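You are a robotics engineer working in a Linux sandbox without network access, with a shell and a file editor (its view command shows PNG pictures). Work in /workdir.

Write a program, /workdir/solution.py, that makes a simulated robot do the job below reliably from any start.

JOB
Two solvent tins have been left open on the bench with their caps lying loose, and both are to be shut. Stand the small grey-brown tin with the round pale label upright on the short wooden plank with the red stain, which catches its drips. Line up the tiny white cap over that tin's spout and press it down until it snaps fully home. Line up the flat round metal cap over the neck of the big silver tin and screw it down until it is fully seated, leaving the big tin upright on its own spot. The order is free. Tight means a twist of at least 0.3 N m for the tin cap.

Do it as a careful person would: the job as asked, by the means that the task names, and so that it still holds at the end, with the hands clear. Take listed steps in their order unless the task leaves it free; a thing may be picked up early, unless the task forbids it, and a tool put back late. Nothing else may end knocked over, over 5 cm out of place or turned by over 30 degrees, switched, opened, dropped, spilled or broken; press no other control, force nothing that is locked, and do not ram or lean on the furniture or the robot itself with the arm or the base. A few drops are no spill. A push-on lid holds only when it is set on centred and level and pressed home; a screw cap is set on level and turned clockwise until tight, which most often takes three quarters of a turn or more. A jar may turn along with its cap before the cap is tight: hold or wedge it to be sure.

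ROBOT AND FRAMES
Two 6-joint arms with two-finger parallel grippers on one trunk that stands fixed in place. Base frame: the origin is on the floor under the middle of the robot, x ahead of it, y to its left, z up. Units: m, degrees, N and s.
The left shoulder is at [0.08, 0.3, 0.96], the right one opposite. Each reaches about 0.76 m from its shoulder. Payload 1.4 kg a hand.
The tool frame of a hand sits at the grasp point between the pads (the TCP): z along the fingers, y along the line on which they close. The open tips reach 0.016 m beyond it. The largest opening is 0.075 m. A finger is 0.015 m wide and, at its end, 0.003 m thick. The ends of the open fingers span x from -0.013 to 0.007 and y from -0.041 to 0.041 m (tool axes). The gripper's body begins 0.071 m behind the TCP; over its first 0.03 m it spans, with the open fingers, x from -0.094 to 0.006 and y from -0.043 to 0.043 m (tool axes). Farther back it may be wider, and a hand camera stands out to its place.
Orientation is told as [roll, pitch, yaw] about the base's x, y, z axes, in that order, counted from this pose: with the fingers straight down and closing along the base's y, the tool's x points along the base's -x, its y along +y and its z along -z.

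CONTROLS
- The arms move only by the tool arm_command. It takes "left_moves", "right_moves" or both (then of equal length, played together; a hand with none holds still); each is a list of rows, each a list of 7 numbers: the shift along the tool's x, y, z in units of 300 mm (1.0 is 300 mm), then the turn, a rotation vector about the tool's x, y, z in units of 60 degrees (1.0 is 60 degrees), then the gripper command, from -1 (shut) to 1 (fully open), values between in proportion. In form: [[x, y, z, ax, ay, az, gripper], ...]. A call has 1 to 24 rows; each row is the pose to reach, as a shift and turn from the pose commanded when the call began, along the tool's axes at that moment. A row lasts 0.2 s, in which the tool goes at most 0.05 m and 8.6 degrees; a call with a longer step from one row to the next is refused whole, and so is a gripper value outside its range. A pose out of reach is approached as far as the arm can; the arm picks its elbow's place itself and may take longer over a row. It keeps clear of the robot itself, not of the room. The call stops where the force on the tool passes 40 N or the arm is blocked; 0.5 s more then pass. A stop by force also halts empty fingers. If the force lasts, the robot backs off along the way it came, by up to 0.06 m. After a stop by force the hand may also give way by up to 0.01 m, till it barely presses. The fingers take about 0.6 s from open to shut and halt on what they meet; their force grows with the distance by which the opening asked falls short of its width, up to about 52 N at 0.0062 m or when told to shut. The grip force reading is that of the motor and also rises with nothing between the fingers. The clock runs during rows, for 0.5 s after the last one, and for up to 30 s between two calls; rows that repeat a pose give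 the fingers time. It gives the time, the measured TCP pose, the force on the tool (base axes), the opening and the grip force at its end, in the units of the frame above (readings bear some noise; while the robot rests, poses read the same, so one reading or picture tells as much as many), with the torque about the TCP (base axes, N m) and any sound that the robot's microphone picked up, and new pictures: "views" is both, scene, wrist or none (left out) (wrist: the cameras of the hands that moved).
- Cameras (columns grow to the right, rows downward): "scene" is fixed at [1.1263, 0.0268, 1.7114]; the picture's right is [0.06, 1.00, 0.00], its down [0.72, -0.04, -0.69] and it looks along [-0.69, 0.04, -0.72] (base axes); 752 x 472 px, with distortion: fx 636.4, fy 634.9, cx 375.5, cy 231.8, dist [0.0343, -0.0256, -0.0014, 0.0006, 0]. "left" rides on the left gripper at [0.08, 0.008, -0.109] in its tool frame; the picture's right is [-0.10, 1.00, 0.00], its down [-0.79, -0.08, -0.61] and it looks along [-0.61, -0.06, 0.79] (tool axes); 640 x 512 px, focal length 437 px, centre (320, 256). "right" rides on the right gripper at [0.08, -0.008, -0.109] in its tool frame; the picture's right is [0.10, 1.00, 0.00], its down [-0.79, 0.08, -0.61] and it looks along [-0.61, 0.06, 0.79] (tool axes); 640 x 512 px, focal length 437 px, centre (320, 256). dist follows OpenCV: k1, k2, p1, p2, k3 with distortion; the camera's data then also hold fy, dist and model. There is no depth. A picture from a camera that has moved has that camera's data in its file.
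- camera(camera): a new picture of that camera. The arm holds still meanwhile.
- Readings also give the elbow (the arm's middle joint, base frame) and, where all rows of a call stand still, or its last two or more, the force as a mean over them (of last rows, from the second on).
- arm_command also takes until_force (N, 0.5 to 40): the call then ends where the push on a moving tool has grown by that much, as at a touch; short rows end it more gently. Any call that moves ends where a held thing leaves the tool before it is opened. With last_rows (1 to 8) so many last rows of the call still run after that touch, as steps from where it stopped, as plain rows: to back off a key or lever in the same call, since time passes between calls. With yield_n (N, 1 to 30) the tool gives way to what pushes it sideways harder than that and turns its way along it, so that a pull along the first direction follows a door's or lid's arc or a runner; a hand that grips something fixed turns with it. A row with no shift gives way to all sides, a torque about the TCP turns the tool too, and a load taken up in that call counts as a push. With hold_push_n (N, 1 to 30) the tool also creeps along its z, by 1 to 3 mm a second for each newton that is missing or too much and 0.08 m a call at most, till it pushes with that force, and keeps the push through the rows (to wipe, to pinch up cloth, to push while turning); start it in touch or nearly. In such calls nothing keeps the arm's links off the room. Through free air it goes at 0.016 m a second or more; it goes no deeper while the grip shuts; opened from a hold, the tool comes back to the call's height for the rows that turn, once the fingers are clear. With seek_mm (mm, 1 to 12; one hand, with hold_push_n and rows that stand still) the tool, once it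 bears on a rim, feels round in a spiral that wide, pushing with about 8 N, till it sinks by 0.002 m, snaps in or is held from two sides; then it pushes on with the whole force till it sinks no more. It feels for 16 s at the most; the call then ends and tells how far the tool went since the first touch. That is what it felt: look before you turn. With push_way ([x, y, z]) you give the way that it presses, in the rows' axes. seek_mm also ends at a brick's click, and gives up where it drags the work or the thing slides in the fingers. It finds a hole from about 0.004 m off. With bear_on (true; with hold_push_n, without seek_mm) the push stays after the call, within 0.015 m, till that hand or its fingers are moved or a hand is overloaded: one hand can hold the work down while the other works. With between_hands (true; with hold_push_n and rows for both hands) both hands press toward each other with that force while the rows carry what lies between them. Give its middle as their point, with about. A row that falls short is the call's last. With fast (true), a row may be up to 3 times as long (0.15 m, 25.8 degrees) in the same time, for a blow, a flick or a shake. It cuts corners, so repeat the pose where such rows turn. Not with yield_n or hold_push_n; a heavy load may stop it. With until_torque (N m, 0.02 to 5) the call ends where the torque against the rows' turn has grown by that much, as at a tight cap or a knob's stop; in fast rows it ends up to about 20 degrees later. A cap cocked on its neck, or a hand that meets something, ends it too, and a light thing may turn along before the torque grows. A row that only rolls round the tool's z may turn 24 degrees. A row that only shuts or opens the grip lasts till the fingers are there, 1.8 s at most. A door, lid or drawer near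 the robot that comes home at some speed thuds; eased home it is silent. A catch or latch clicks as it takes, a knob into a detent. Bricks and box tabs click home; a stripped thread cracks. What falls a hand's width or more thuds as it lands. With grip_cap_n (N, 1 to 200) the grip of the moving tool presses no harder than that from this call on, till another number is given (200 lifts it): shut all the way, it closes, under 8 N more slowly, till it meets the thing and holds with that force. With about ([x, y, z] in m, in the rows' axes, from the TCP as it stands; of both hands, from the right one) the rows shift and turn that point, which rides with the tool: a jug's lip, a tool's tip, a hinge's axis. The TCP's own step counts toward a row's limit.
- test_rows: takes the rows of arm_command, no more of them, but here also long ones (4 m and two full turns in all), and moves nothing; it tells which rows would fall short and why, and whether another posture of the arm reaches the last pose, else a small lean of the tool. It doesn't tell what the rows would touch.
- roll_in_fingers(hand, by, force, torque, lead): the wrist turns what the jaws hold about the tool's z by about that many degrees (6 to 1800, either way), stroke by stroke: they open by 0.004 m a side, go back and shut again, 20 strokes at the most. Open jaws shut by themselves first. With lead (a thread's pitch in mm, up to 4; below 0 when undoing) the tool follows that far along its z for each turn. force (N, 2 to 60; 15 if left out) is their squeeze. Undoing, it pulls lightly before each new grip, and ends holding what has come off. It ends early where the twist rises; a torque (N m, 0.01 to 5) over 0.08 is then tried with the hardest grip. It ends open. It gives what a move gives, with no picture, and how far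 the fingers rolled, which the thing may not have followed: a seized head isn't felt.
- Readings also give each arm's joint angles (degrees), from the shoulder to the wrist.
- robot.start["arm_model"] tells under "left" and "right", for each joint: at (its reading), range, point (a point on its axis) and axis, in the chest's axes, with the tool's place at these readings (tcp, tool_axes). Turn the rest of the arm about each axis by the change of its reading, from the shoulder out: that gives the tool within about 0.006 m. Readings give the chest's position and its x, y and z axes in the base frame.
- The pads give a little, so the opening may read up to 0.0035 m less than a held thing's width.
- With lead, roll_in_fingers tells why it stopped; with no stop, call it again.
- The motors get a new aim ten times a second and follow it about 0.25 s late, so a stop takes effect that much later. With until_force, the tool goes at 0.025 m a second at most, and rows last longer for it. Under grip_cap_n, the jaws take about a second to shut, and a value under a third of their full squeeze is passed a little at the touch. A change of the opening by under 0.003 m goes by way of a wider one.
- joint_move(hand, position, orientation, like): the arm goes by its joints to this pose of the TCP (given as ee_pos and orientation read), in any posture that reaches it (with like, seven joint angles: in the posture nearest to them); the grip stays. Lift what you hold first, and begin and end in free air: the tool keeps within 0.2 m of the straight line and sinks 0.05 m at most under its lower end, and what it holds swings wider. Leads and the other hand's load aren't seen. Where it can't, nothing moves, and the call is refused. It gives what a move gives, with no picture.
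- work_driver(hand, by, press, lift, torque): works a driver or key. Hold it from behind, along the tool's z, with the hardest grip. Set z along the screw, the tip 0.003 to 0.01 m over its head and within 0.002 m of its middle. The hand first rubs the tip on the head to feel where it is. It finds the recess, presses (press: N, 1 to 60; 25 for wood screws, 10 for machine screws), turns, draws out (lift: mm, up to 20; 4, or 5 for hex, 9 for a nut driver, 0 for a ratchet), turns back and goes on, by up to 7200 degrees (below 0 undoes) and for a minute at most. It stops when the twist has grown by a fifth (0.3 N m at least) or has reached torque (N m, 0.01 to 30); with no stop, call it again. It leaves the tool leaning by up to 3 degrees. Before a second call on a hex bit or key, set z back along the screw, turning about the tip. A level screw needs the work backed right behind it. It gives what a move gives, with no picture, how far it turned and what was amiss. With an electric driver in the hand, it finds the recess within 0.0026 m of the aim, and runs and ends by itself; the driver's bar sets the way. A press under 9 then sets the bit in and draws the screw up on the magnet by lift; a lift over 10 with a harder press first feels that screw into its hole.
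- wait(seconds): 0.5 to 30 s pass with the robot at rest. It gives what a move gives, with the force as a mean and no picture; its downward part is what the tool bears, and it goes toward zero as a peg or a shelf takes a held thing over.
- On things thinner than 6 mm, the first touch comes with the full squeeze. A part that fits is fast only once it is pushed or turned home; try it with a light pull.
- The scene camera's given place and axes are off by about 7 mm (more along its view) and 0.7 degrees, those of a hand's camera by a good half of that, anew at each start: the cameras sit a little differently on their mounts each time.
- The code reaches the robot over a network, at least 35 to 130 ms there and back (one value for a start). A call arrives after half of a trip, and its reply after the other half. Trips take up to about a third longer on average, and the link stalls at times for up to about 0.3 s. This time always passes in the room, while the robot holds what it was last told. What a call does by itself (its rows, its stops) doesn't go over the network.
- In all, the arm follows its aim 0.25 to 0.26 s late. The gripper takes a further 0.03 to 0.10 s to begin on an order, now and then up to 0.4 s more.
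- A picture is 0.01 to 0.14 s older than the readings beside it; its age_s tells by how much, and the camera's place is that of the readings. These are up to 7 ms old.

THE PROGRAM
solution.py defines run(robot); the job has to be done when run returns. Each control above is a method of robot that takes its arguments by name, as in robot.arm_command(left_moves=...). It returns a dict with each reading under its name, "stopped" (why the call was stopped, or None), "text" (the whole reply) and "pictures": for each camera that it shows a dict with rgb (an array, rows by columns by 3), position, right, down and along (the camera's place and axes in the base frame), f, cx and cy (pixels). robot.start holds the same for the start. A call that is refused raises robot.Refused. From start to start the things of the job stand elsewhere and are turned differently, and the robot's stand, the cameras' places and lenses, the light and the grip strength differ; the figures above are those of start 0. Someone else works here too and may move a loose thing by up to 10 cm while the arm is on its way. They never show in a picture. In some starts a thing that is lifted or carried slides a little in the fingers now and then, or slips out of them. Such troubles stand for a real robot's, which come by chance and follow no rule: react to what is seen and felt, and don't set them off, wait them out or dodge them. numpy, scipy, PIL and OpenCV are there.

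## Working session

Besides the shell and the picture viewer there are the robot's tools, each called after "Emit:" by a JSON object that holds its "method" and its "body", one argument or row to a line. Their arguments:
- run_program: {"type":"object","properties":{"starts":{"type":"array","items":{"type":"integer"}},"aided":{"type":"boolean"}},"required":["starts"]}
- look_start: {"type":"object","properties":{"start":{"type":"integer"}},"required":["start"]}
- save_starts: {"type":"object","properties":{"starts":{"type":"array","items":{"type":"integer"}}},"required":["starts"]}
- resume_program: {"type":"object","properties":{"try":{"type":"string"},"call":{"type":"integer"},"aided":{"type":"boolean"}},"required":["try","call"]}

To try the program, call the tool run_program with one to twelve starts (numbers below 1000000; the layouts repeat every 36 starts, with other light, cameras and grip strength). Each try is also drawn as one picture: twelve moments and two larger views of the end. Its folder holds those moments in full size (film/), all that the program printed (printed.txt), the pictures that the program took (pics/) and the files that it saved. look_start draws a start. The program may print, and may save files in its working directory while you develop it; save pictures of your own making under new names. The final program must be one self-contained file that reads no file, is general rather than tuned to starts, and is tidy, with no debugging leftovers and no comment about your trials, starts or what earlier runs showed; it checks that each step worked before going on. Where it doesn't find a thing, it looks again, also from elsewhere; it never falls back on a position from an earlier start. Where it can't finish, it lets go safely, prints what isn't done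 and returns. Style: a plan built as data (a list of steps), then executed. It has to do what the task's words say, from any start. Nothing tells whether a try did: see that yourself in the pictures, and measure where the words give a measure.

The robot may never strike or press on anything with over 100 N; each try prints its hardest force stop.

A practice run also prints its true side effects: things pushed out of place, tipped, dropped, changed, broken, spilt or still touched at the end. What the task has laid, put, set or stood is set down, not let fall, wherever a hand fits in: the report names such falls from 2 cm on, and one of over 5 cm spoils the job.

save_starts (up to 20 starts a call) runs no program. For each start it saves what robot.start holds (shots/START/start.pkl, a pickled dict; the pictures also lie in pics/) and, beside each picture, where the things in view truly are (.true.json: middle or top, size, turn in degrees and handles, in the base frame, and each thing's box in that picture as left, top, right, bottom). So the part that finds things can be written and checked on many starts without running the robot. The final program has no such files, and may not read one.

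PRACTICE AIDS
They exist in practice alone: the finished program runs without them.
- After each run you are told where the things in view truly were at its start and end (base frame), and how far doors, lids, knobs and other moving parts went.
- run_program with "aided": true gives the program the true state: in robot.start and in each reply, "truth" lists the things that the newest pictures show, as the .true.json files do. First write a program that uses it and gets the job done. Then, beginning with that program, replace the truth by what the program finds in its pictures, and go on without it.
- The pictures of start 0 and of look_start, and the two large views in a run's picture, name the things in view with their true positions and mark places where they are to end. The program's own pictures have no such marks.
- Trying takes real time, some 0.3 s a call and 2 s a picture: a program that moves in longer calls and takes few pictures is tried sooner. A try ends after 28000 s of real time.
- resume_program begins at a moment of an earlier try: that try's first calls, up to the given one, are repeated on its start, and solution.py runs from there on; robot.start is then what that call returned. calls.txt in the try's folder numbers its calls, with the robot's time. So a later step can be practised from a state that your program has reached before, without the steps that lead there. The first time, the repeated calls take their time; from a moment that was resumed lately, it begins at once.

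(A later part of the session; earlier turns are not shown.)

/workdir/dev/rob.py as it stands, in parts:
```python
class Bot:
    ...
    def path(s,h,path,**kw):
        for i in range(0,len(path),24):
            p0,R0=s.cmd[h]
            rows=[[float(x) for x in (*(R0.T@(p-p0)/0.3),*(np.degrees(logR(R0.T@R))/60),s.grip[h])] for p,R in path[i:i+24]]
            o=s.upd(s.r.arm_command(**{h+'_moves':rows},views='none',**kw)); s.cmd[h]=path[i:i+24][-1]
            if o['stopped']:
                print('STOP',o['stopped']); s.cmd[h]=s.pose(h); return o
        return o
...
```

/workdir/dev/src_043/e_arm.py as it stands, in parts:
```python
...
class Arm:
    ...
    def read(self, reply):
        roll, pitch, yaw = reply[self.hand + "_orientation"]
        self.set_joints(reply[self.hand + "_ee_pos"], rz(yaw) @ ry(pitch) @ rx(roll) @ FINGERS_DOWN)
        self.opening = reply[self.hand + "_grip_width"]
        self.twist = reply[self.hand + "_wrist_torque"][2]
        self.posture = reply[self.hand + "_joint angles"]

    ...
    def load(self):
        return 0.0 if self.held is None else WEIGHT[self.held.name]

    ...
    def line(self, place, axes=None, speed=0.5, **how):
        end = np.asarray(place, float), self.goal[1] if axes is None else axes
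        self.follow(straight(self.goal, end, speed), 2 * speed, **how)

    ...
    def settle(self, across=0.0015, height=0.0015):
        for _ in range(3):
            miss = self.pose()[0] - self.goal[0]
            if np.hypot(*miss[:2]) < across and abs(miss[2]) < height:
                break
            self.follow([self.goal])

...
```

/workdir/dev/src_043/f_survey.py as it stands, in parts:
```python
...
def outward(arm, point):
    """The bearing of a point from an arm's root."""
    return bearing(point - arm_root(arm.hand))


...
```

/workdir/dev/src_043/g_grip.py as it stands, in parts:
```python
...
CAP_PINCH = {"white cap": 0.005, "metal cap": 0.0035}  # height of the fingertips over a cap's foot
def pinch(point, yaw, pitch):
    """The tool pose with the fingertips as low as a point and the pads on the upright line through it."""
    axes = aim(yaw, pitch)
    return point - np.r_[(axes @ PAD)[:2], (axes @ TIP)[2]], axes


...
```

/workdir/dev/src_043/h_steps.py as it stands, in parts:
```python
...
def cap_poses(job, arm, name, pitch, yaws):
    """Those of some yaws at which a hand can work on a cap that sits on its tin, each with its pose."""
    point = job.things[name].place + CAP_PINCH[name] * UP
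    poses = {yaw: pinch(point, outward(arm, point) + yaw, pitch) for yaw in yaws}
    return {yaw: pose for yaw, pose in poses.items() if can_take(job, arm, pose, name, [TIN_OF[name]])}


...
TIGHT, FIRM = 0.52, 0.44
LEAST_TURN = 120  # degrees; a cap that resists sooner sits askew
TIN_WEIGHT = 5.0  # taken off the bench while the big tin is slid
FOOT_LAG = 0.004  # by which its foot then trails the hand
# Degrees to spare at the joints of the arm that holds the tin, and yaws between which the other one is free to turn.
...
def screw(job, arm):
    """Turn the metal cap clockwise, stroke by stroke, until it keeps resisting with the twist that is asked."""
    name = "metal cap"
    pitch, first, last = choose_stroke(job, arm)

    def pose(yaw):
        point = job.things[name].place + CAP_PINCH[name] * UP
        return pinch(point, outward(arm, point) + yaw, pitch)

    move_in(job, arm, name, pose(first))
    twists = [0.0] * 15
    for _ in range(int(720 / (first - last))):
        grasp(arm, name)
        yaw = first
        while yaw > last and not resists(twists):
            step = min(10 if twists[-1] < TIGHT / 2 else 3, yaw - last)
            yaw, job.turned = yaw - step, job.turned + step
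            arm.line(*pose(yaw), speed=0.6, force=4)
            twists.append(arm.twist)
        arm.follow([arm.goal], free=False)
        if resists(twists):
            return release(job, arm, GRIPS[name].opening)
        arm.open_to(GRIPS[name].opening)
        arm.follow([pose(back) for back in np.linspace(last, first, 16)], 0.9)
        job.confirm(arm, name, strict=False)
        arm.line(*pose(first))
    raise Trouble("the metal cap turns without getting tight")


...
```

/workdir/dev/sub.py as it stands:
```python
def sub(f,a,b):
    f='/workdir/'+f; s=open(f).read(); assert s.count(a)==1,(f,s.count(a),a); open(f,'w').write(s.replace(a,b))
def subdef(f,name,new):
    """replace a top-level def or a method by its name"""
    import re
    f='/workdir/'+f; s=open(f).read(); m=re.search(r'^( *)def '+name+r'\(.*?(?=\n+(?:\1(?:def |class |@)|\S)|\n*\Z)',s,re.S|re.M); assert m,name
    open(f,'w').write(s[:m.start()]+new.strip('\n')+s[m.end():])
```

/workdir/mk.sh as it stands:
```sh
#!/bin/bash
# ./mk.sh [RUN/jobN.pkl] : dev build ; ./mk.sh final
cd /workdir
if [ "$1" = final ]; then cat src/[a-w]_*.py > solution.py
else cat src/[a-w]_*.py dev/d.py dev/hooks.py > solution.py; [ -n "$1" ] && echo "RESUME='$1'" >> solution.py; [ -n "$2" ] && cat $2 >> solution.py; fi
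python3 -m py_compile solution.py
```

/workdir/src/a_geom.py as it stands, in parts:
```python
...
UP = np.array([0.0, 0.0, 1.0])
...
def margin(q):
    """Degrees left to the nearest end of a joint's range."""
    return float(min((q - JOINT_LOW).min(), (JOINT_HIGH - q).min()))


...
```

```bash
cd /workdir && ./mk.sh final; L=runs/046_start300690/log.txt; n=$(grep -n "STEP screw" $L | cut -d: -f1); sed -n "$((n-1)),\$p" $L | grep -v '~' | cut -c1-220; grep -h "move_in right metal cap" runs/03[2467]*/log.txt runs/043*/log.txt | awk '{print $(NF-2)}' | sort -n | uniq -c
```

```text
209[334] FOUND bench 0.8993 edge 0.432 big tin [ 583. -161.  899.] -90 s0.47; small tin [526. 296. 920.] 90 s0.39; plank [520. 295. 899.] 160 s0.56; metal cap [ 584. -186. 1079.] 0 s0.50; white cap [ 526.  296. 1032.] 0 
209[334] STEP screw the metal cap tight
209[334] move_in left big tin [ 581. -127. 1032.] yaw -80 pitch 85 margin 28
213[345]     match l 213 big tin [ 0.8 -1.7] s0.59
215[346]     match l 215 big tin [ 0.9 -0.3] s0.50
217[350]   grasp big tin 0.0527 F 33.2 dp [-0.3 -0.6  0.3]
217[350]   stroke (60, 45, -25)
217[350] move_in right metal cap [ 580. -192. 1096.] yaw 57 pitch 60 margin 19
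220[357]     match r 220 metal cap [-2.6 -0.5] s0.54
222[358]     match r 222 metal cap [0.1 0.1] s0.51
224[362]   grasp metal cap 0.0297 F 56.1 dp [ 0.3 -0.7 -1. ]
235[377]     match r 235 metal cap [ 2.  -1.5] s0.39
237[379]   grasp metal cap 0.0296 F 56.1 dp [ 2.1 -0.6 -1.5]
248[394]     match r 248 metal cap [-3.1 -1.4] s0.41
250[398]   grasp metal cap 0.0296 F 56.2 dp [ 1.2 -0.2 -3.1]
261[413]     match r 261 metal cap [-0.3 -2.2] s0.40
263[416]   grasp metal cap 0.0299 F 56.2 dp [-0.4  0.5 -3.6]
274[427]   release right
276[430]   release left
301[470] FOUND bench 0.8993 edge 0.432 big tin [ 582. -163.  900.] -84 s0.47; small tin [526. 296. 920.] 89 s0.38; plank [520. 294. 899.] 160 s0.57; metal cap [ 585. -189. 1077.] 0 s0.49; white cap [ 526.  296. 1032.] 0 
      2 39
      3 43
      6 45
      7 46
     14 49
      8 50
      9 52
     27 55
     10 58
     36 60
      7 61
      1 64
     12 65
      3 67
      9 70
      5 75
      1 80
      1 85
```

```bash
cd /workdir && python3 - <<'EOF'
import glob,re,numpy as np
A=[];B=[]
for run in sorted(glob.glob('runs/03[2467]_*')+glob.glob('runs/043_*')):
    L=open(run+'/log.txt').read()
    i=L.find('STEP screw')
    seg=L[i:]; j=seg.find('FOUND'); seg=seg[:j]
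    d=[[float(x) for x in m[1].split()] for m in re.finditer(r'grasp metal cap .* dp \[([^\]]*)\]',seg)]
    A.append(d[0]);B+=d[1:]
for X in map(np.array,(A,B)): print(len(X),np.percentile(X[:,2],[0,2,10,50,90,98,100]).round(1),np.percentile(np.hypot(X[:,0],X[:,1]),[50,90,100]).round(1))
EOF
python3 - <<'EOF'
import json
for n in ('261','275','288','302'):
    d=json.load(open(f'/workdir/runs/044_start300690/pics/{n}_right.json')); print(n,d['position'])
EOF
ls /workdir/runs/046_start300690/pics | grep right.json | tail -12 | while read f; do echo $f $(python3 -c "import json;print(json.load(open('/workdir/runs/046_start300690/pics/$f'))['position'])"); done
```

```text
60 [-3.8 -3.6 -1.9 -0.   1.2  3.2  6.3] [0.8 2.1 5.3]
227 [-8.3 -5.6 -3.  -0.9  0.5  3.   4.8] [0.6 1.4 7.6]
261 [0.5081, -0.346, 1.0853]
275 [0.5245, -0.3219, 1.0824]
288 [0.5232, -0.3219, 1.0811]
302 [0.5243, -0.3232, 1.0806]
239_right.json [0.513, -0.252, 1.2571]
242_right.json [0.4102, -0.5107, 1.2321]
256_right.json [0.4939, -0.3642, 1.0907]
258_right.json [0.5097, -0.3451, 1.0866]
272_right.json [0.5252, -0.3219, 1.0811]
285_right.json [0.5235, -0.3211, 1.0811]
299_right.json [0.5261, -0.3217, 1.081]
328_right.json [0.245, -0.3966, 1.0817]
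331_right.json [0.2791, -0.1834, 1.2155]
334_right.json [0.1629, -0.1564, 1.1728]
337_right.json [0.5121, -0.2514, 1.2576]
341_right.json [0.4101, -0.5076, 1.2311]
```

```bash
cd /workdir && python3 - <<'EOF'
import glob,re,numpy as np
for run in sorted(glob.glob('runs/03[2467]_*')+glob.glob('runs/043_*')):
    L=open(run+'/log.txt').read()
    i=L.find('STEP screw')
    seg=L[i:]; j=seg.find('FOUND'); seg=seg[:j]
    d=np.array([[float(x) for x in m[1].split()] for m in re.finditer(r'grasp metal cap .* dp \[([^\]]*)\]',seg)])
    if d[:,2].max()>2.2 or d[:,2].min()<-4.5:
        print(run[5:],re.search(r'stroke (.*)',seg)[1],re.search(r'move_in right.*(margin.*)',seg)[1],d[:,2],np.hypot(d[:,0],d[:,1]).round(1))
EOF
L=runs/046_start300690/log.txt; n=$(grep -n "STEP screw" $L | cut -d: -f1); sed -n "$((n+8)),\$p" $L | cut -c1-150 | head -50
```

```text
032_start40541 (65, 45, -20) margin 30 [ 3.5 -0.2 -0.5 -0.9 -0.3] [1.5 0.4 0.7 0.6 0.4]
032_start503 (60, 45, -15) margin 16 [ 1.1 -0.1  2.3 -0.5 -0.1] [0.5 0.8 0.7 0.3 0.1]
032_start517 (60, 40, -30) margin 16 [-0.7 -1.2 -1.2  3.2] [0.5 0.8 0.7 0.6]
032_start654321 (60, 45, -10) margin 16 [ 0.4  0.7 -0.1 -1.1  3.4] [1.5 0.2 0.4 1.7 1.4]
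034_start2008 (65, 45, -10) margin 15 [ 0.7 -0.7  0.5 -0.5 -4.6] [0.8 0.6 0.2 0.7 0.7]
034_start6036 (60, 45, 0) margin 17 [-0.6 -1.   3.1 -2.3 -0.5 -2. ] [0.7 1.2 0.6 0.3 0.6 0.6]
036_start20022 (70, 45, -15) margin 15 [-2.1  0.  -0.8 -5.9  0.5] [0.6 0.5 2.3 0.3 1.3]
036_start20028 (55, 45, -5) margin 22 [ 0.4  1.2 -0.8  4.1 -0.7 -1.9] [0.5 0.3 0.4 1.  0.4 0.4]
036_start20031 (70, 40, -15) margin 23 [ 1.6 -2.8 -4.5  3.  -1.4 -0.2] [0.8 0.5 1.1 2.2 0.9 0.4]
036_start20046 (55, 45, -15) margin 16 [ 0.4 -6.3  2.5 -1.5  2.2] [0.2 0.9 0.6 1.6 1.2]
037_start20026 (60, 45, 0) margin 16 [ 6.3 -7.1 -2.5 -3.  -0.3 -1.7 -2.1] [0.5 1.  1.3 0.5 1.  1.6 0.2]
037_start20029 (65, 45, -30) margin 22 [ 1.2 -5.7 -3.2  1.5] [5.  6.1 7.6 5.7]
037_start20041 (75, 45, -10) margin 16 [ 0.1 -1.7 -1.   4.8 -4.5] [5.3 3.  1.4 1.2 2. ]
037_start20044 (65, 45, -15) margin 17 [-0.6 -1.8 -3.6 -3.6 -4.6] [0.7 0.4 0.8 0.8 0.7]
037_start20047 (55, 35, -20) margin 16 [-0.7 -5.6 -1.6 -2.5 -3.6] [0.6 2.3 0.8 0.4 0.3]
043_start20033 (70, 45, -15) margin 21 [ 1.3  0.5 -8.3  0.  -1.9] [0.3 1.1 0.5 0.4 0.7]
222[358]     match r 222 metal cap [0.1 0.1] s0.51
224[362]   grasp metal cap 0.0297 F 56.1 dp [ 0.3 -0.7 -1. ]
225[363]     ~ r F 4 yaw 47 dp [-0.4 -0.9 -2.1] dR [-0.2  0.1  0.1] T 0.08 w 0.0297 f [5.2, -1.0, 6.1]
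226[364]     ~ r F 4 yaw 37 dp [-0.4 -0.8 -2.1] dR [-0.3  0.4  0.1] T 0.09 w 0.0297 f [8.5, -1.4, 6.3]
227[365]     ~ r F 4 yaw 27 dp [-0.6 -0.7 -2.4] dR [-0.1  0.3  0.2] T 0.1 w 0.0297 f [6.3, 0.7, 7.5]
228[366]     ~ r F 4 yaw 17 dp [-0.2 -0.6 -2.6] dR [-0.2  0.3 -0. ] T 0.08 w 0.0297 f [6.0, 0.3, 6.3]
229[368]     ~ r F 4 yaw 7 dp [-0.3 -0.6 -3.3] dR [-0.3  0.3  0.3] T 0.02 w 0.0297 f [-0.9, -0.3, 3.4]
230[369]     ~ r F 4 yaw -3 dp [-0.5 -0.4 -3.1] dR [-0.2  0.3  0.7] T 0.11 w 0.0297 f [-3.5, -2.7, 0.9]
231[370]     ~ r F 4 yaw -13 dp [-0.2  0.2 -3.4] dR [-0.2  0.4  0.3] T 0.04 w 0.0297 f [-4.9, -2.3, 0.8]
232[371]     ~ r F 0.0 yaw -13 dp [-0.3 -0.3 -1. ] dR [-0.2  0.2 -0. ] T 0.08 w 0.0297 f [2.9, 0.5, -1.1]
235[377]     match r 235 metal cap [ 2.  -1.5] s0.39
237[379]   grasp metal cap 0.0296 F 56.1 dp [ 2.1 -0.6 -1.5]
238[381]     ~ r F 4 yaw 47 dp [ 1.9 -1.3 -2.7] dR [-0.2  0.2 -0.5] T 0.11 w 0.0296 f [8.3, -1.0, 7.0]
239[382]     ~ r F 4 yaw 37 dp [ 1.9 -1.1 -2.9] dR [-0.3  0.4 -0.4] T 0.09 w 0.0296 f [6.4, -0.6, 5.2]
240[383]     ~ r F 4 yaw 27 dp [ 1.9 -1.1 -3. ] dR [-0.2  0.3  0.1] T 0.11 w 0.0296 f [6.1, -0.2, 5.3]
241[384]     ~ r F 4 yaw 17 dp [ 1.9 -1.2 -3.4] dR [-0.1  0.1 -0.1] T 0.08 w 0.0296 f [6.3, 0.3, 6.0]
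242[386]     ~ r F 4 yaw 7 dp [ 2.  -1.2 -3.8] dR [-0.2  0.3 -0.3] T 0.1 w 0.0296 f [-3.0, -1.3, 0.1]
243[387]     ~ r F 4 yaw -3 dp [ 1.6 -1.3 -3.8] dR [-0.3  0.2 -0.1] T 0.12 w 0.0296 f [-4.4, -2.6, -0.2]
244[388]     ~ r F 4 yaw -13 dp [ 1.7 -1.2 -3.9] dR [-0.3  0.3  0.2] T 0.09 w 0.0296 f [-3.3, -2.8, 0.9]
245[389]     ~ r F 0.0 yaw -13 dp [ 1.2 -1.5 -1.8] dR [-0.2  0.1 -0.3] T 0.06 w 0.0296 f [-4.6, -3.7, -1.0]
248[394]     match r 248 metal cap [-3.1 -1.4] s0.41
250[398]   grasp metal cap 0.0296 F 56.2 dp [ 1.2 -0.2 -3.1]
251[399]     ~ r F 4 yaw 47 dp [ 0.3  0.2 -4.2] dR [-0.1  0.6  0.4] T 0.11 w 0.0296 f [6.7, -1.6, 6.1]
252[400]     ~ r F 4 yaw 37 dp [ 0.2  0.3 -4.3] dR [-0.1  0.7  0.1] T 0.04 w 0.0296 f [5.7, -0.8, 6.2]
253[401]     ~ r F 4 yaw 27 dp [ 0.2 -0.1 -4.4] dR [0.1 0.6 0.1] T 0.07 w 0.0296 f [5.1, -0.3, 5.3]
254[403]     ~ r F 4 yaw 17 dp [ 0.4 -0.  -4.8] dR [0.  0.6 0.1] T 0.04 w 0.0296 f [5.9, 0.0, 5.5]
255[404]     ~ r F 4 yaw 7 dp [ 0.8 -0.  -5.5] dR [-0.   0.6 -0.1] T 0.04 w 0.0296 f [-5.3, -2.4, -0.4]
256[405]     ~ r F 4 yaw -3 dp [ 0.4 -0.3 -5.4] dR [-0.1  0.7 -0.2] T 0.13 w 0.0296 f [-6.1, -3.5, 0.6]
257[406]     ~ r F 4 yaw -13 dp [ 0.3 -0.6 -5.4] dR [ 0.1  0.6 -0.1] T 0.07 w 0.0296 f [-5.5, -2.8, 0.4]
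258[407]     ~ r F 0.0 yaw -13 dp [ 0.5 -1.  -3.4] dR [ 0.1  0.3 -0.2] T -0.07 w 0.0296 f [-2.8, -2.2, -6.5]
261[413]     match r 261 metal cap [-0.3 -2.2] s0.40
263[416]   grasp metal cap 0.0299 F 56.2 dp [-0.4  0.5 -3.6]
264[417]     ~ r F 4 yaw 47 dp [-0.4  0.3 -4.9] dR [-0.   0.6  0.1] T 0.1 w 0.0299 f [7.2, -1.0, 7.4]
265[418]     ~ r F 4 yaw 37 dp [-0.4  0.3 -4.8] dR [-0.1  0.8  0.1] T 0.08 w 0.0299 f [7.6, -0.9, 7.4]
266[420]     ~ r F 4 yaw 27 dp [-0.5 -0.  -5. ] dR [-0.2  0.8  0. ] T 0.1 w 0.0299 f [5.6, -0.2, 5.9]
267[421]     ~ r F 4 yaw 17 dp [-0.2 -0.2 -5.5] dR [-0.1  0.7  0.3] T 0.26 w 0.0299 f [3.9, -1.4, 4.7]
268[422]     ~ r F 4 yaw 14 dp [-0.  -0.2 -5.6] dR [-0.2  0.9  0.4] T 0.3 w 0.0299 f [-0.9, -0.6, 1.1]
269[422]     ~ r F 4 yaw 11 dp [-0.2 -0.4 -5.2] dR [0.  0.7 0.8] T 0.47 w 0.0299 f [9.2, 0.2, 6.8]
270[423]     ~ r F 4 yaw 8 dp [-0.7 -0.5 -5.2] dR [0.1 0.8 0.6] T 0.41 w 0.03 f [3.1, -1.6, 0.7]
271[424]     ~ r F 4 yaw 5 dp [-2.  -0.8 -4.8] dR [-0.1  1.1  1. ] T 0.49 w 0.0299 f [2.8, -0.5, 1.9]
272[425]     ~ r F 4 yaw 2 dp [-1.1 -0.6 -5.7] dR [-0.3  1.4  1.2] T 0.5 w 0.0299 f [-2.2, -3.1, 1.5]
273[426]     ~ r F 4 yaw -1 dp [-1.3 -0.3 -6. ] dR [-0.5  1.4  1.2] T 0.66 w 0.0299 f [-7.9, -4.9, -0.1]
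274[427]     ~ r F 0.0 yaw -1 dp [-1.  -0.5 -3.8] dR [-0.4  0.9  1.1] T 0.4 w 0.0299 f [5.3, -0.8, 1.5]
274[427]   release right
276[430]     ~ r F 0.0 yaw -1 dp [-1.4  0.   0.4] dR [-0.   0.3  0.1] T 0.02 w 0.0549 f [4.4, 0.6, 2.8]
276[430]   release left
278[434]     ~ l F 0.0 yaw -80 dp [ 1.3  0.3 -6.5] dR [0.1 1.  0.3] T 0.0 w 0.0749 f [7.2, -3.7, -0.1]
301[470] FOUND bench 0.8993 edge 0.432 big tin [ 582. -163.  900.] -84 s0.47; small tin [526. 296. 920.] 89 s0.38; plank [520. 294. 899.] 160 s0.57; m
```

```bash
cd /workdir && for f in runs/045_start300690/pics/*right.json; do python3 -c "import json;print('$f',json.load(open('$f'))['position'])"; done; python3 - <<'EOF'
import sys; sys.path.insert(0,'dev')
from sub import *
sub('src/h_steps.py','''LEAST_TURN = 120  # degrees; a cap that resists sooner sits askew
''','''LEAST_TURN = 120  # degrees; a cap that resists sooner sits askew
THREAD_DEPTH = 0.003  # by which the cap sinks as it is screwed down
''')
sub('src/h_steps.py','''        point = job.things[name].place + CAP_PINCH[name] * UP
        return pinch(point, outward(arm, point) + yaw, pitch)
''','''        point = job.things[name].place + (CAP_PINCH[name] - THREAD_DEPTH / 2) * UP
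        return pinch(point, outward(arm, point) + yaw, pitch)
''')
sub('src/h_steps.py','''        arm.line(*pose(first))
    raise''','''        arm.line(*pose(first))
        arm.settle()
    raise''')
EOF
./mk.sh
```

```text
runs/045_start300690/pics/306_right.json [0.5248, -0.3186, 1.0871]
```

Emit:
{"method": "run_program", "body": {
  "starts": [300061,300172,300283,300394,300505,300616,300727,300838,300949,301060,301171,301282],
  "aided": true
}}

```text
start 300061: the program ran to its end; ended at 590 s after 369 calls; force stops 0; side effects: none; picture: runs/047_start300061/film.png
truly, at the start (base frame, m): naphtha tin middle [0.62, 0.03, 0.962], turned -90.0 degrees; finish test plank middle [0.667, 0.173, 0.91], turned -100.0 degrees; thinner tin middle [0.64, -0.17, 0.993], turned -90.0 degrees; spout cap middle [0.57, 0.1, 0.908], turned -90.0 degrees; tin cap middle [0.58, -0.07, 0.906], turned -90.0 degrees; nine volt battery middle [0.81, 0.185, 0.924], turned -90.0 degrees; grimy bridge cover middle [0.825, 0.35, 0.908], turned -78.0 degrees; spare pickup middle [0.83, 0.25, 0.908], turned -82.0 degrees; solder spool middle [0.82, -0.18, 0.917], turned -150.0 degrees
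truly, at the end (base frame, m): naphtha tin middle [0.668, 0.173, 0.982], turned -100.0 degrees; finish test plank middle [0.667, 0.173, 0.91], turned -100.0 degrees; thinner tin middle [0.641, -0.169, 0.993], turned -90.0 degrees; tin cap middle [0.641, -0.194, 1.083], turned -2.0 degrees; spout cap middle [0.668, 0.173, 1.04], turned -105.0 degrees
truly, parts that move: cleaner start button slides from 0 (shut) to 3 (open) mm: -0 at the start, -0 to -0 on the way, -0 at the end; heat dial turns from 0 (shut) to 240 (open) degrees: 0 at the start, 0 to 0 on the way, 0 at the end

start 300172: the program ran to its end; ended at 639 s after 371 calls; force stops 0; side effects: none; picture: runs/047_start300172/film.png
truly, at the start (base frame, m): naphtha tin middle [0.62, 0.03, 0.962], turned -90.0 degrees; finish test plank middle [0.622, 0.331, 0.91], turned 50.0 degrees; thinner tin middle [0.64, -0.17, 0.993], turned -90.0 degrees; spout cap middle [0.57, 0.1, 0.908], turned -90.0 degrees; tin cap middle [0.58, -0.07, 0.906], turned -90.0 degrees; nine volt battery middle [0.81, 0.185, 0.924], turned -90.0 degrees; spare pickup middle [0.83, 0.25, 0.908], turned -82.0 degrees; solder spool middle [0.82, -0.18, 0.917], turned -150.0 degrees
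truly, at the end (base frame, m): naphtha tin middle [0.625, 0.331, 0.982], turned -86.0 degrees; finish test plank middle [0.622, 0.331, 0.91], turned 50.0 degrees; thinner tin middle [0.641, -0.174, 0.993], turned -89.0 degrees; spout cap middle [0.625, 0.331, 1.04], turned -91.0 degrees; tin cap middle [0.642, -0.199, 1.083], turned 5.0 degrees
truly, parts that move: meter dial turns from 0 (shut) to 100 (open) degrees: 0 at the start, 0 to 0 on the way, 0 at the end; cleaner start button slides from 0 (shut) to 3 (open) mm: -0 at the start, -0 to -0 on the way, -0 at the end; heat dial turns from 0 (shut) to 240 (open) degrees: 0 at the start, 0 to 0 on the way, 0 at the end

start 300283: the program ran to its end; ended at 495 s after 289 calls; force stops 0; side effects: none; picture: runs/047_start300283/film.png
truly, at the start (base frame, m): naphtha tin middle [0.62, 0.08, 0.962], turned -90.0 degrees; finish test plank middle [0.589, 0.405, 0.91], turned 15.0 degrees; thinner tin middle [0.64, -0.12, 0.993], turned -90.0 degrees; spout cap middle [0.57, 0.15, 0.908], turned -90.0 degrees; tin cap middle [0.58, -0.02, 0.906], turned -90.0 degrees; nine volt battery middle [0.81, 0.235, 0.924], turned -90.0 degrees; spare pickup middle [0.83, 0.3, 0.908], turned -82.0 degrees; grimy bridge cover middle [0.825, 0.4, 0.908], turned -78.0 degrees
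truly, at the end (base frame, m): naphtha tin middle [0.592, 0.407, 0.982], turned -77.0 degrees; finish test plank middle [0.589, 0.405, 0.91], turned 15.0 degrees; thinner tin middle [0.64, -0.122, 0.993], turned -84.0 degrees; spout cap middle [0.592, 0.407, 1.04], turned -83.0 degrees; tin cap middle [0.643, -0.147, 1.083], turned -2.0 degrees
truly, parts that move: cleaner start button slides from 0 (shut) to 3 (open) mm: -0 at the start, -0 to -0 on the way, -0 at the end; meter dial turns from 0 (shut) to 100 (open) degrees: 0 at the start, 0 to 0 on the way, 0 at the end

start 300394: the program ran to its end; ended at 711 s after 455 calls; force stops 0; side effects: none; picture: runs/047_start300394/film.png
truly, at the start (base frame, m): naphtha tin middle [0.62, -0.02, 0.962], turned -90.0 degrees; finish test plank middle [0.579, 0.276, 0.91], turned -104.0 degrees; thinner tin middle [0.64, -0.22, 0.993], turned -90.0 degrees; tin cap middle [0.58, -0.12, 0.906], turned -90.0 degrees; spout cap middle [0.57, 0.05, 0.908], turned -90.0 degrees; grimy bridge cover middle [0.825, 0.3, 0.908], turned -78.0 degrees; solder spool middle [0.82, -0.23, 0.917], turned -150.0 degrees; spare pickup middle [0.83, 0.2, 0.908], turned -82.0 degrees; nine volt battery middle [0.81, 0.135, 0.924], turned -90.0 degrees
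truly, at the end (base frame, m): naphtha tin middle [0.581, 0.277, 0.982], turned -92.0 degrees; finish test plank middle [0.579, 0.276, 0.91], turned -104.0 degrees; thinner tin middle [0.641, -0.221, 0.993], turned -89.0 degrees; spout cap middle [0.581, 0.277, 1.04], turned -94.0 degrees; tin cap middle [0.641, -0.246, 1.083], turned -5.0 degrees
truly, parts that move: cleaner start button slides from 0 (shut) to 3 (open) mm: -0 at the start, -0 to -0 on the way, -0 at the end; heat dial turns from 0 (shut) to 240 (open) degrees: 0 at the start, 0 to 0 on the way, 0 at the end

start 300505: the program ran to its end; ended at 459 s after 277 calls; force stops 0; side effects: none; picture: runs/047_start300505/film.png
truly, at the start (base frame, m): naphtha tin middle [0.57, 0.08, 0.962], turned -90.0 degrees; finish test plank middle [0.548, 0.291, 0.91], turned -157.0 degrees; thinner tin middle [0.59, -0.12, 0.993], turned -90.0 degrees; spout cap middle [0.52, 0.15, 0.908], turned -90.0 degrees; tin cap middle [0.53, -0.02, 0.906], turned -90.0 degrees; nine volt battery middle [0.76, 0.235, 0.924], turned -90.0 degrees; spare pickup middle [0.78, 0.3, 0.908], turned -82.0 degrees; grimy bridge cover middle [0.775, 0.4, 0.908], turned -78.0 degrees; iron cord middle [0.805, -0.329, 0.906]; solder spool middle [0.77, -0.13, 0.917], turned -150.0 degrees; nine volt battery middle [0.82, 0.235, 0.924], turned -80.0 degrees; red probe lead middle [0.803, 0.145, 0.903]
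truly, at the end (base frame, m): naphtha tin middle [0.55, 0.292, 0.982], turned -91.0 degrees; finish test plank middle [0.548, 0.291, 0.91], turned -157.0 degrees; thinner tin middle [0.59, -0.122, 0.993], turned -85.0 degrees; spout cap middle [0.55, 0.292, 1.04], turned -95.0 degrees; tin cap middle [0.593, -0.147, 1.083], turned 6.0 degrees
truly, parts that move: heat dial turns from 0 (shut) to 240 (open) degrees: 0 at the start, 0 to 0 on the way, 0 at the end; meter dial turns from 0 (shut) to 100 (open) degrees: 0 at the start, 0 to 0 on the way, 0 at the end

start 300616: the program ran to its end; ended at 479 s after 299 calls; force stops 0; side effects: none; picture: runs/047_start300616/film.png
truly, at the start (base frame, m): naphtha tin middle [0.57, 0.03, 0.962], turned -90.0 degrees; finish test plank middle [0.543, 0.324, 0.91], turned -116.0 degrees; thinner tin middle [0.59, -0.17, 0.993], turned -90.0 degrees; tin cap middle [0.53, -0.07, 0.906], turned -90.0 degrees; grimy bridge cover middle [0.775, 0.35, 0.908], turned -78.0 degrees; nine volt battery middle [0.76, 0.185, 0.924], turned -90.0 degrees; spare pickup middle [0.78, 0.25, 0.908], turned -82.0 degrees; solder spool middle [0.77, -0.18, 0.917], turned -150.0 degrees; iron cord middle [0.805, -0.379, 0.906]; nine volt battery middle [0.82, 0.185, 0.924], turned -80.0 degrees; wiring block middle [0.78, -0.085, 0.916], turned -90.0 degrees
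truly, at the end (base frame, m): naphtha tin middle [0.547, 0.326, 0.982], turned -87.0 degrees; finish test plank middle [0.543, 0.324, 0.91], turned -116.0 degrees; thinner tin middle [0.59, -0.17, 0.993], turned -84.0 degrees; spout cap middle [0.547, 0.326, 1.04], turned -94.0 degrees; tin cap middle [0.593, -0.195, 1.083], turned 18.0 degrees
truly, parts that move: cleaner start button slides from 0 (shut) to 3 (open) mm: -0 at the start, -0 to -0 on the way, -0 at the end; heat dial turns from 0 (shut) to 240 (open) degrees: 0 at the start, 0 to 0 on the way, 0 at the end; meter dial turns from 0 (shut) to 100 (open) degrees: 0 at the start, 0 to 0 on the way, 0 at the end

start 300727: the program ran to its end; ended at 592 s after 363 calls; force stops 0; side effects: none; picture: runs/047_start300727/film.png
truly, at the start (base frame, m): naphtha tin middle [0.57, -0.02, 0.962], turned -90.0 degrees; finish test plank middle [0.51, 0.28, 0.91], turned -3.0 degrees; thinner tin middle [0.59, -0.22, 0.993], turned -90.0 degrees; tin cap middle [0.53, -0.12, 0.906], turned -90.0 degrees; spout cap middle [0.52, 0.05, 0.908], turned -90.0 degrees; solder spool middle [0.77, -0.23, 0.917], turned -150.0 degrees; wiring block middle [0.78, -0.135, 0.916], turned -90.0 degrees; iron cord middle [0.805, -0.429, 0.906]
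truly, at the end (base frame, m): naphtha tin middle [0.513, 0.28, 0.982], turned -93.0 degrees; finish test plank middle [0.51, 0.28, 0.91], turned -3.0 degrees; thinner tin middle [0.587, -0.222, 0.993], turned -90.0 degrees; spout cap middle [0.513, 0.28, 1.04], turned -76.0 degrees; tin cap middle [0.587, -0.247, 1.083], turned -21.0 degrees
truly, parts that move: cleaner start button slides from 0 (shut) to 3 (open) mm: -0 at the start, -0 to -0 on the way, -0 at the end; heat dial turns from 0 (shut) to 240 (open) degrees: 0 at the start, 0 to 0 on the way, 0 at the end; meter dial turns from 0 (shut) to 100 (open) degrees: 0 at the start, 0 to 0 on the way, 0 at the end

start 300838: the program ran to its end; ended at 641 s after 404 calls; force stops 0; side effects: none; picture: runs/047_start300838/film.png
truly, at the start (base frame, m): naphtha tin middle [0.62, -0.02, 0.962], turned -90.0 degrees; finish test plank middle [0.641, 0.304, 0.91], turned 90.0 degrees; thinner tin middle [0.64, -0.22, 0.993], turned -90.0 degrees; tin cap middle [0.58, -0.12, 0.906], turned -90.0 degrees; spout cap middle [0.57, 0.05, 0.908], turned -90.0 degrees; grimy bridge cover middle [0.825, 0.3, 0.908], turned -78.0 degrees; solder spool middle [0.82, -0.23, 0.917], turned -150.0 degrees; spare pickup middle [0.83, 0.2, 0.908], turned -82.0 degrees; nine volt battery middle [0.81, 0.135, 0.924], turned -90.0 degrees
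truly, at the end (base frame, m): naphtha tin middle [0.645, 0.303, 0.982], turned -89.0 degrees; finish test plank middle [0.641, 0.304, 0.91], turned 91.0 degrees; thinner tin middle [0.644, -0.22, 0.993], turned -90.0 degrees; spout cap middle [0.645, 0.303, 1.04], turned -97.0 degrees; tin cap middle [0.644, -0.245, 1.083], turned 16.0 degrees
truly, parts that move: cleaner start button slides from 0 (shut) to 3 (open) mm: -0 at the start, -0 to -0 on the way, -0 at the end; ultrasonic cleaner lid turns from 0 (shut) to 98 (open) degrees: -0 at the start, -0 to -0 on the way, -0 at the end; heat dial turns from 0 (shut) to 240 (open) degrees: 0 at the start, 0 to 0 on the way, 0 at the end
Trouble with 'bring the big tin within reach of both hands': a move was stopped: stopped in row 11 (right hand): the held thing le

start 300949: the program ran to its end; ended at 684 s after 409 calls; force stops 0; side effects: none; picture: runs/047_start300949/film.png
truly, at the start (base frame, m): naphtha tin middle [0.62, 0.03, 0.962], turned -90.0 degrees; finish test plank middle [0.611, 0.226, 0.91], turned -89.0 degrees; thinner tin middle [0.64, -0.17, 0.993], turned -90.0 degrees; spout cap middle [0.57, 0.1, 0.908], turned -90.0 degrees; tin cap middle [0.58, -0.07, 0.906], turned -90.0 degrees
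truly, at the end (base frame, m): naphtha tin middle [0.614, 0.227, 0.982], turned -96.0 degrees; finish test plank middle [0.611, 0.226, 0.91], turned -89.0 degrees; thinner tin middle [0.64, -0.172, 0.993], turned -90.0 degrees; spout cap middle [0.614, 0.227, 1.04], turned -102.0 degrees; tin cap middle [0.64, -0.197, 1.083], turned -17.0 degrees
truly, parts that move: meter dial turns from 0 (shut) to 100 (open) degrees: 0 at the start, 0 to 0 on the way, 0 at the end; cleaner start button slides from 0 (shut) to 3 (open) mm: -0 at the start, -0 to -0 on the way, -0 at the end; heat dial turns from 0 (shut) to 240 (open) degrees: 0 at the start, 0 to 0 on the way, 0 at the end
Trouble with 'stand the small tin on the plank': the plank is not where it was seen.

start 301060: the program ran to its end; ended at 591 s after 374 calls; force stops 0; side effects: none; picture: runs/047_start301060/film.png
truly, at the start (base frame, m): naphtha tin middle [0.62, 0.03, 0.962], turned -90.0 degrees; finish test plank middle [0.597, 0.222, 0.91], turned 171.0 degrees; thinner tin middle [0.64, -0.17, 0.993], turned -90.0 degrees; spout cap middle [0.57, 0.1, 0.908], turned -90.0 degrees; nine volt battery middle [0.81, 0.185, 0.924], turned -90.0 degrees; grimy bridge cover middle [0.825, 0.35, 0.908], turned -78.0 degrees; spare pickup middle [0.83, 0.25, 0.908], turned -82.0 degrees; solder spool middle [0.82, -0.18, 0.917], turned -150.0 degrees
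truly, at the end (base frame, m): naphtha tin middle [0.601, 0.221, 0.982], turned -97.0 degrees; finish test plank middle [0.597, 0.222, 0.91], turned 171.0 degrees; thinner tin middle [0.642, -0.169, 0.993], turned -89.0 degrees; spout cap middle [0.601, 0.221, 1.04], turned -101.0 degrees; tin cap middle [0.642, -0.194, 1.083], turned 3.0 degrees
truly, parts that move: cleaner start button slides from 0 (shut) to 3 (open) mm: -0 at the start, -0 to -0 on the way, -0 at the end; heat dial turns from 0 (shut) to 240 (open) degrees: 0 at the start, 0 to 0 on the way, 0 at the end

start 301171: the program ran to its end; ended at 889 s after 519 calls; force stops 0; side effects: none; picture: runs/047_start301171/film.png
truly, at the start (base frame, m): naphtha tin middle [0.67, -0.02, 0.962], turned -90.0 degrees; finish test plank middle [0.598, 0.214, 0.91], turned -107.0 degrees; thinner tin middle [0.69, -0.22, 0.993], turned -90.0 degrees; tin cap middle [0.63, -0.12, 0.906], turned -90.0 degrees; spout cap middle [0.62, 0.05, 0.908], turned -90.0 degrees
truly, at the end (base frame, m): naphtha tin middle [0.601, 0.213, 0.982], turned -96.0 degrees; finish test plank middle [0.598, 0.214, 0.91], turned -107.0 degrees; thinner tin middle [0.687, -0.218, 0.993], turned -90.0 degrees; spout cap middle [0.601, 0.213, 1.04], turned -103.0 degrees; tin cap middle [0.687, -0.243, 1.083], turned -8.0 degrees
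truly, parts that move: heat dial turns from 0 (shut) to 240 (open) degrees: 0 at the start, 0 to 0 on the way, 0 at the end
Trouble with 'stand the small tin on the plank': the plank is not where it was seen.
Trouble with 'leave the big tin on its own spot': the right arm does not reach there.

start 301282: the program ran to its end; ended at 542 s after 331 calls; force stops 0; side effects: none; picture: runs/047_start301282/film.png
truly, at the start (base frame, m): naphtha tin middle [0.57, 0.03, 0.962], turned -90.0 degrees; finish test plank middle [0.615, 0.309, 0.91], turned 164.0 degrees; thinner tin middle [0.59, -0.17, 0.993], turned -90.0 degrees; spout cap middle [0.52, 0.1, 0.908], turned -90.0 degrees; tin cap middle [0.53, -0.07, 0.906], turned -90.0 degrees; grimy bridge cover middle [0.775, 0.35, 0.908], turned -78.0 degrees; nine volt battery middle [0.76, 0.185, 0.924], turned -90.0 degrees; spare pickup middle [0.78, 0.25, 0.908], turned -82.0 degrees; solder spool middle [0.77, -0.18, 0.917], turned -150.0 degrees; iron cord middle [0.805, -0.379, 0.906]; wiring block middle [0.78, -0.085, 0.916], turned -90.0 degrees; nine volt battery middle [0.82, 0.185, 0.924], turned -80.0 degrees
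truly, at the end (base frame, m): naphtha tin middle [0.617, 0.309, 0.982], turned -90.0 degrees; finish test plank middle [0.615, 0.309, 0.91], turned 164.0 degrees; thinner tin middle [0.591, -0.172, 0.993], turned -84.0 degrees; tin cap middle [0.594, -0.197, 1.083], turned -13.0 degrees; spout cap middle [0.617, 0.309, 1.04], turned -95.0 degrees
truly, parts that move: cleaner start button slides from 0 (shut) to 3 (open) mm: -0 at the start, -0 to -0 on the way, -0 at the end; ultrasonic cleaner lid turns from 0 (shut) to 98 (open) degrees: -0 at the start, -0 to -0 on the way, -0 at the end; meter dial turns from 0 (shut) to 100 (open) degrees: 0 at the start, 0 to 0 on the way, 0 at the end
Trouble with 'look round': the right arm has no clear way.
```

```bash
cd /workdir && ./mk.sh final; L=runs/047_start301282/log.txt; n=$(grep -n "Trouble" $L | cut -d: -f1|head -1); sed -n "$((n-22)),$((n+8))p" $L | cut -c1-230; echo ------; L=runs/047_start301171/log.txt; n=$(grep -n "Trouble with 'leave" $L | cut -d: -f1|head -1); sed -n "$((n-12)),\$p" $L | cut -c1-230; echo -----;  L=runs/047_start300838/log.txt; n=$(grep -n "Trouble" $L | cut -d: -f1|head -1); sed -n "$((n-10)),$((n+8))p" $L | cut -c1-230
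```

```text
95[143]     ~ l F 0.0 yaw -29 dp [0.8 0.2 1.6] dR [-0.2  0.2  0.1] T 0.06 w 0.0403 f [4.7, -3.4, 1.5]
118[182] FOUND bench 0.8981 edge 0.44 big tin [ 588. -182.  897.] -91 s0.53; small tin [570.  20. 898.] 90 s0.42; plank [620. 297. 898.] 163 s0.59; metal cap [529. -81. 898.] 0 s0.68; white cap [ 571.   20. 1010.] 0 s0.62
118[182] STEP stand the small tin on the plank
118[182] move_in left small tin [568.  20. 972.] yaw 0 pitch 55 margin 42
121[192]     match l 121 small tin [ 0.6 -0.8] s0.40
123[193]     match l 123 small tin [ 0.1 -1.1] s0.41
125[197]   grasp small tin 0.0457 F 56.4 dp [-0.  -0.5  0.3]
130[220]   watch right [584. 218. 974.] yaw -234 pitch 74
131[220]     match r 131 plank [ 1.  -0.3] s0.83
132[220]   SWING 0 naphtha tin:[[0.614, 0.309, 1.021], -89.0, 1, [0.958, 1.084]]
133[223]     ~ l F 0.0 yaw 0 dp [ 0.9 -0.   2.3] dR [-0.  -0.  -0.2] T -0.01 w 0.0457 f [4.1, 0.0, 0.1]
134[224]     ~ l F 0.0 yaw 0 dp [0.9 0.5 2. ] dR [ 0.1 -0.2  0.2] T -0.06 w 0.0457 f [4.3, 1.0, -0.2]
135[225]     ~ l F 0.0 yaw 0 dp [ 0.5 -0.7  2.7] dR [-0.2 -0.3 -0.1] T 0.04 w 0.0457 f [5.2, 1.4, 0.4]
136[226]     ~ l F 0.0 yaw 0 dp [1.5 0.3 1.4] dR [ 0.2 -0.5 -0. ] T -0.02 w 0.0457 f [-8.5, 0.7, -3.0]
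137[227]     ~ l F 0.0 yaw 0 dp [ 1.7 -0.9  3.7] dR [-0.  -0.3 -0.2] T 0.0 w 0.0457 f [1.7, 0.5, 0.8]
138[228]     ~ l F 0.0 yaw 0 dp [ 0.9 -0.4  2.4] dR [-0.1 -0.3 -0. ] T -0.01 w 0.0457 f [6.8, -0.9, 0.6]
139[229]     ~ l F 0.0 yaw 0 dp [0.2 1.8 0.6] dR [ 0.3 -0.2  0.1] T 0.06 w 0.0457 f [4.3, -1.3, 2.1]
140[230]     ~ l F 0.0 yaw 0 dp [0.6 0.1 4.2] dR [-0.3 -0.3  0.1] T -0.01 w 0.0457 f [-0.2, 0.1, -0.8]
141[231]     ~ l F 0.0 yaw 0 dp [1.4 0.5 3.8] dR [ 0.1 -0.6  0.1] T 0.0 w 0.0457 f [-2.0, 0.9, 0.0]
142[232]     ~ l F 0.0 yaw 0 dp [ 1.1 -0.6  1.4] dR [ 0.2 -0.3 -0.4] T 0.09 w 0.0457 f [-3.8, -0.4, -0.8]
142[232]   release left
144[235]     ~ l F 0.0 yaw 0 dp [1.4 0.4 2.3] dR [ 0.2 -0.5  0.1] T 0.02 w 0.0746 f [6.7, -0.1, 1.9]
Trouble with 'look round': the right arm has no clear way.
145[239]     ~ l F 0.0 yaw 0 dp [-0.4 -1.5 -0. ] dR [-0.2 -0.  -0.4] T 0.01 w 0.0746 f [-1.5, 0.8, 1.2]
145[239]   release left
147[242]     ~ l F 0.0 yaw 0 dp [ 1.6 -0.5  3.9] dR [-0.  -0.8  0. ] T -0.03 w 0.0746 f [5.2, -0.1, 1.8]
148[243]     ~ r F 0.0 yaw -234 dp [ 0.3 -0.2  2. ] dR [ 0.3 -0.3 -0.2] T 0.0 w 0.0746 f [-4.9, -5.2, -0.1]
148[243]   release right
150[246]     ~ r F 0.0 yaw -234 dp [ 0.5 -0.8 -6.9] dR [-0.2  0.5 -0.1] T -0.08 w 0.0746 f [-2.6, -1.0, -2.0]
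173[291] FOUND bench 0.8981 edge 0.44 big tin [ 588. -182.  898.] -91 s0.54; small tin [621. 296. 919.] 87 s0.43; plank [620. 297. 898.] 163 s0.55; metal cap [529. -81. 898.] 0 s0.68; white cap [ 622.  297. 1030.] 0 s0.58
173[291] STEP set the metal cap on the big tin's neck
------
462[786]     ~ r F 0.0 yaw 42 dp [ 0.6 -0.9  1. ] dR [ 0.1 -0.   0.2] T -0.1 w 0.0551 f [9.4, -1.2, 3.8]
462[786]   release left
464[790]     ~ l F 0.0 yaw -74 dp [-0.9 -1.8 -5.9] dR [ 0.1  0.5 -0.1] T 0.03 w 0.0744 f [7.9, -4.4, -0.4]
487[829] FOUND bench 0.896 edge 0.538 big tin [ 617. -184.  897.] -77 s0.43; small tin [600. 211. 917.] 83 s0.44; plank [597. 212. 896.] 73 s0.52; metal cap [ 623. -208. 1074.] 0 s0.45; white cap [ 600.  211. 1029.] 0 s0.56
487[829] STEP leave the big tin on its own spot
487[829] SLIDE to [ 689. -222.  895.] -90
487[829] move_in right metal cap [ 615. -211. 1090.] yaw 22 pitch 60 margin 39
490[839]     match r 490 metal cap [ 0.7 -0.5] s0.47
492[840]     match r 492 metal cap [ 0.2 -0.2] s0.42
494[844]   grasp metal cap 0.0297 F 56.7 dp [ 0.6 -0.5  0.1]
495[845]     ~ r F -5.0 yaw 22 dp [1.9 0.5 1.2] dR [-0.3 -0.2  0.1] T -0.03 w 0.0297 f [0.0, 0.1, -1.0]
497[852]     ~ r F -5.0 yaw 9 dp [-3.2  3.8  1.2] dR [-0.1  0.2  0.8] T 0.11 w 0.0297 f [-10.1, 0.5, -7.1]
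Trouble with 'leave the big tin on its own spot': the right arm does not reach there.
498[853]     ~ r F 0.0 yaw 9 dp [-3.3  3.7 -0.8] dR [0.  0.7 0.7] T -0.02 w 0.0297 f [-10.3, -0.3, -1.4]
498[853]   release right
500[859]     ~ r F 0.0 yaw 9 dp [ 1.   1.2 -3.8] dR [-0.1  0.5  0.3] T -0.02 w 0.055 f [11.1, 1.3, 4.3]
519[889] FOUND bench 0.896 edge 0.538 big tin [ 686. -219.  896.] -90 s0.43; small tin [600. 211. 918.] 83 s0.43; plank [597. 212. 896.] 73 s0.52; metal cap [ 687. -245. 1073.] 0 s0.41; white cap [ 600.  211. 1029.] 0 s0.55
-----
126[200]   release left
128[203]     ~ l F 0.0 yaw 1 dp [-0.8  0.9  2. ] dR [0.1 0.1 0.2] T -0.03 w 0.075 f [5.2, -1.0, 1.1]
151[244] FOUND bench 0.8983 edge 0.484 big tin [ 634. -216.  897.] -90 s0.48; small tin [636. 308. 919.] 90 s0.39; plank [633. 308. 898.] 91 s0.54; metal cap [ 574. -116.  898.] 0 s0.63; white cap [ 637.  307. 1030.] 0 s0.52
151[244] STEP bring the big tin within reach of both hands
151[244] SLIDE to [ 604. -201.  897.] -78
151[244] move_in right neck [ 628. -242. 1090.] yaw 8 pitch 55 margin 27
154[255]     match r 154 big tin [-1.9 -0.3] s0.48
156[257]     match r 156 big tin [-0.2 -0.5] s0.45
158[261]   grasp neck 0.0252 F 54.0 dp [ 0.1  1.  -0.2]
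159[262]     ~ r F -5.0 yaw 8 dp [ 0.5 -0.4 -0.6] dR [ 0.2 -0.1  0.2] T 0.02 w 0.0252 f [-13.5, -1.1, -9.5]
Trouble with 'bring the big tin within reach of both hands': a move was stopped: stopped in row 11 (right hand): the held thing left the tool; the commanded pose is now the measured one.
162[266]     ~ r F 0.0 yaw 17 dp [ 0.8 -0.4  0.8] dR [ 0.  -0.2 -0. ] T -0.05 w 0.0 f [2.5, 1.0, 1.7]
162[266]   release right
164[269]     ~ r F 0.0 yaw 17 dp [ 0.5 -1.1 -1.4] dR [-0.2  0.2 -0.3] T 0.0 w 0.0249 f [6.7, -0.1, 4.7]
183[298] FOUND bench 0.8983 edge 0.484 big tin [ 632. -214.  898.] -93 s0.48; small tin [637. 308. 919.] 90 s0.39; plank [633. 308. 898.] 91 s0.55; metal cap [ 574. -116.  898.] 0 s0.65; white cap [ 637.  307. 1030.] 0 s0.51
183[298] STEP bring the big tin within reach of both hands
183[298] SLIDE to [ 602. -199.  898.] -81
183[298] move_in right neck [ 624. -240. 1090.] yaw 9 pitch 55 margin 28
186[309]     match r 186 big tin [ 0.1 -0.5] s0.45
```

```bash
cd /workdir && python3 - <<'EOF'
import glob,re,numpy as np
for run in sorted(glob.glob('runs/047_*')):
    L=open(run+'/log.txt').read()
    i=L.find('STEP screw')
    seg=L[i:]; j=seg.find('FOUND'); seg=seg[:j]
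    d=np.array([[float(x) for x in m[1].split()] for m in re.finditer(r'grasp metal cap .* dp \[([^\]]*)\]',seg)])
    T=[float(x) for x in re.findall(r'~ r F 4 .* T (\S+)',seg)]
    print(run[5:],re.search(r'stroke (.*)',seg)[1],d[:,2],'free T max',max(T[:-9]),'end',T[-6:])
EOF
```

```text
047_start300061 (65, 40, -15) [ 0.1  0.4 -3.  -0.4 -5.2] free T max 0.14 end [0.38, 0.42, 0.51, 0.51, 0.53, 0.57]
047_start300172 (70, 45, -10) [ 1.3 -1.1 -2.1 -1.  -0.7] free T max 0.16 end [0.29, 0.32, 0.39, 0.49, 0.55, 0.64]
047_start300283 (75, 45, -25) [-0.8 -0.7 -0.   0.4] free T max 0.15 end [0.04, 0.09, 0.25, 0.49, 0.51, 0.57]
047_start300394 (55, 35, -10) [ 1.1 -1.  -1.1 -1.3 -2.4  5.2 -2.5] free T max 0.17 end [0.42, 0.45, 0.47, 0.52, 0.55, 0.5]
047_start300505 (60, 40, -30) [ 0.8 -0.8 -0.2  0.2] free T max 0.15 end [0.34, 0.42, 0.41, 0.5, 0.55, 0.52]
047_start300616 (60, 45, -25) [-1.2 -2.1 -1.   0.7] free T max 0.15 end [0.11, 0.1, 0.24, 0.45, 0.55, 0.56]
047_start300727 (55, 40, -15) [-0.7 -1.5 -0.5  0.4 -0.7] free T max 0.18 end [0.09, 0.23, 0.48, 0.45, 0.53, 0.61]
047_start300838 (60, 40, -15) [ 1.1  0.  -0.6 -0.9  2. ] free T max 0.15 end [0.07, 0.06, 0.25, 0.47, 0.54, 0.56]
047_start300949 (75, 45, -10) [-0.8 -1.1 -0.2 -1.6 -1.3] free T max 0.16 end [0.13, 0.21, 0.45, 0.51, 0.5, 0.58]
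047_start301060 (65, 45, -10) [ 2.9 -0.9  0.7 -6.3  1.4] free T max 0.26 end [0.27, 0.29, 0.41, 0.46, 0.55, 0.56]
047_start301171 (65, 45, -20) [-0.7 -1.1 -3.1 -0.5 -1. ] free T max 0.14 end [0.44, 0.33, 0.33, 0.49, 0.59, 0.6]
047_start301282 (60, 45, -35) [ 0.5 -0.5 -2.1 -0.6] free T max 0.15 end [0.13, 0.06, 0.25, 0.48, 0.53, 0.63]
```

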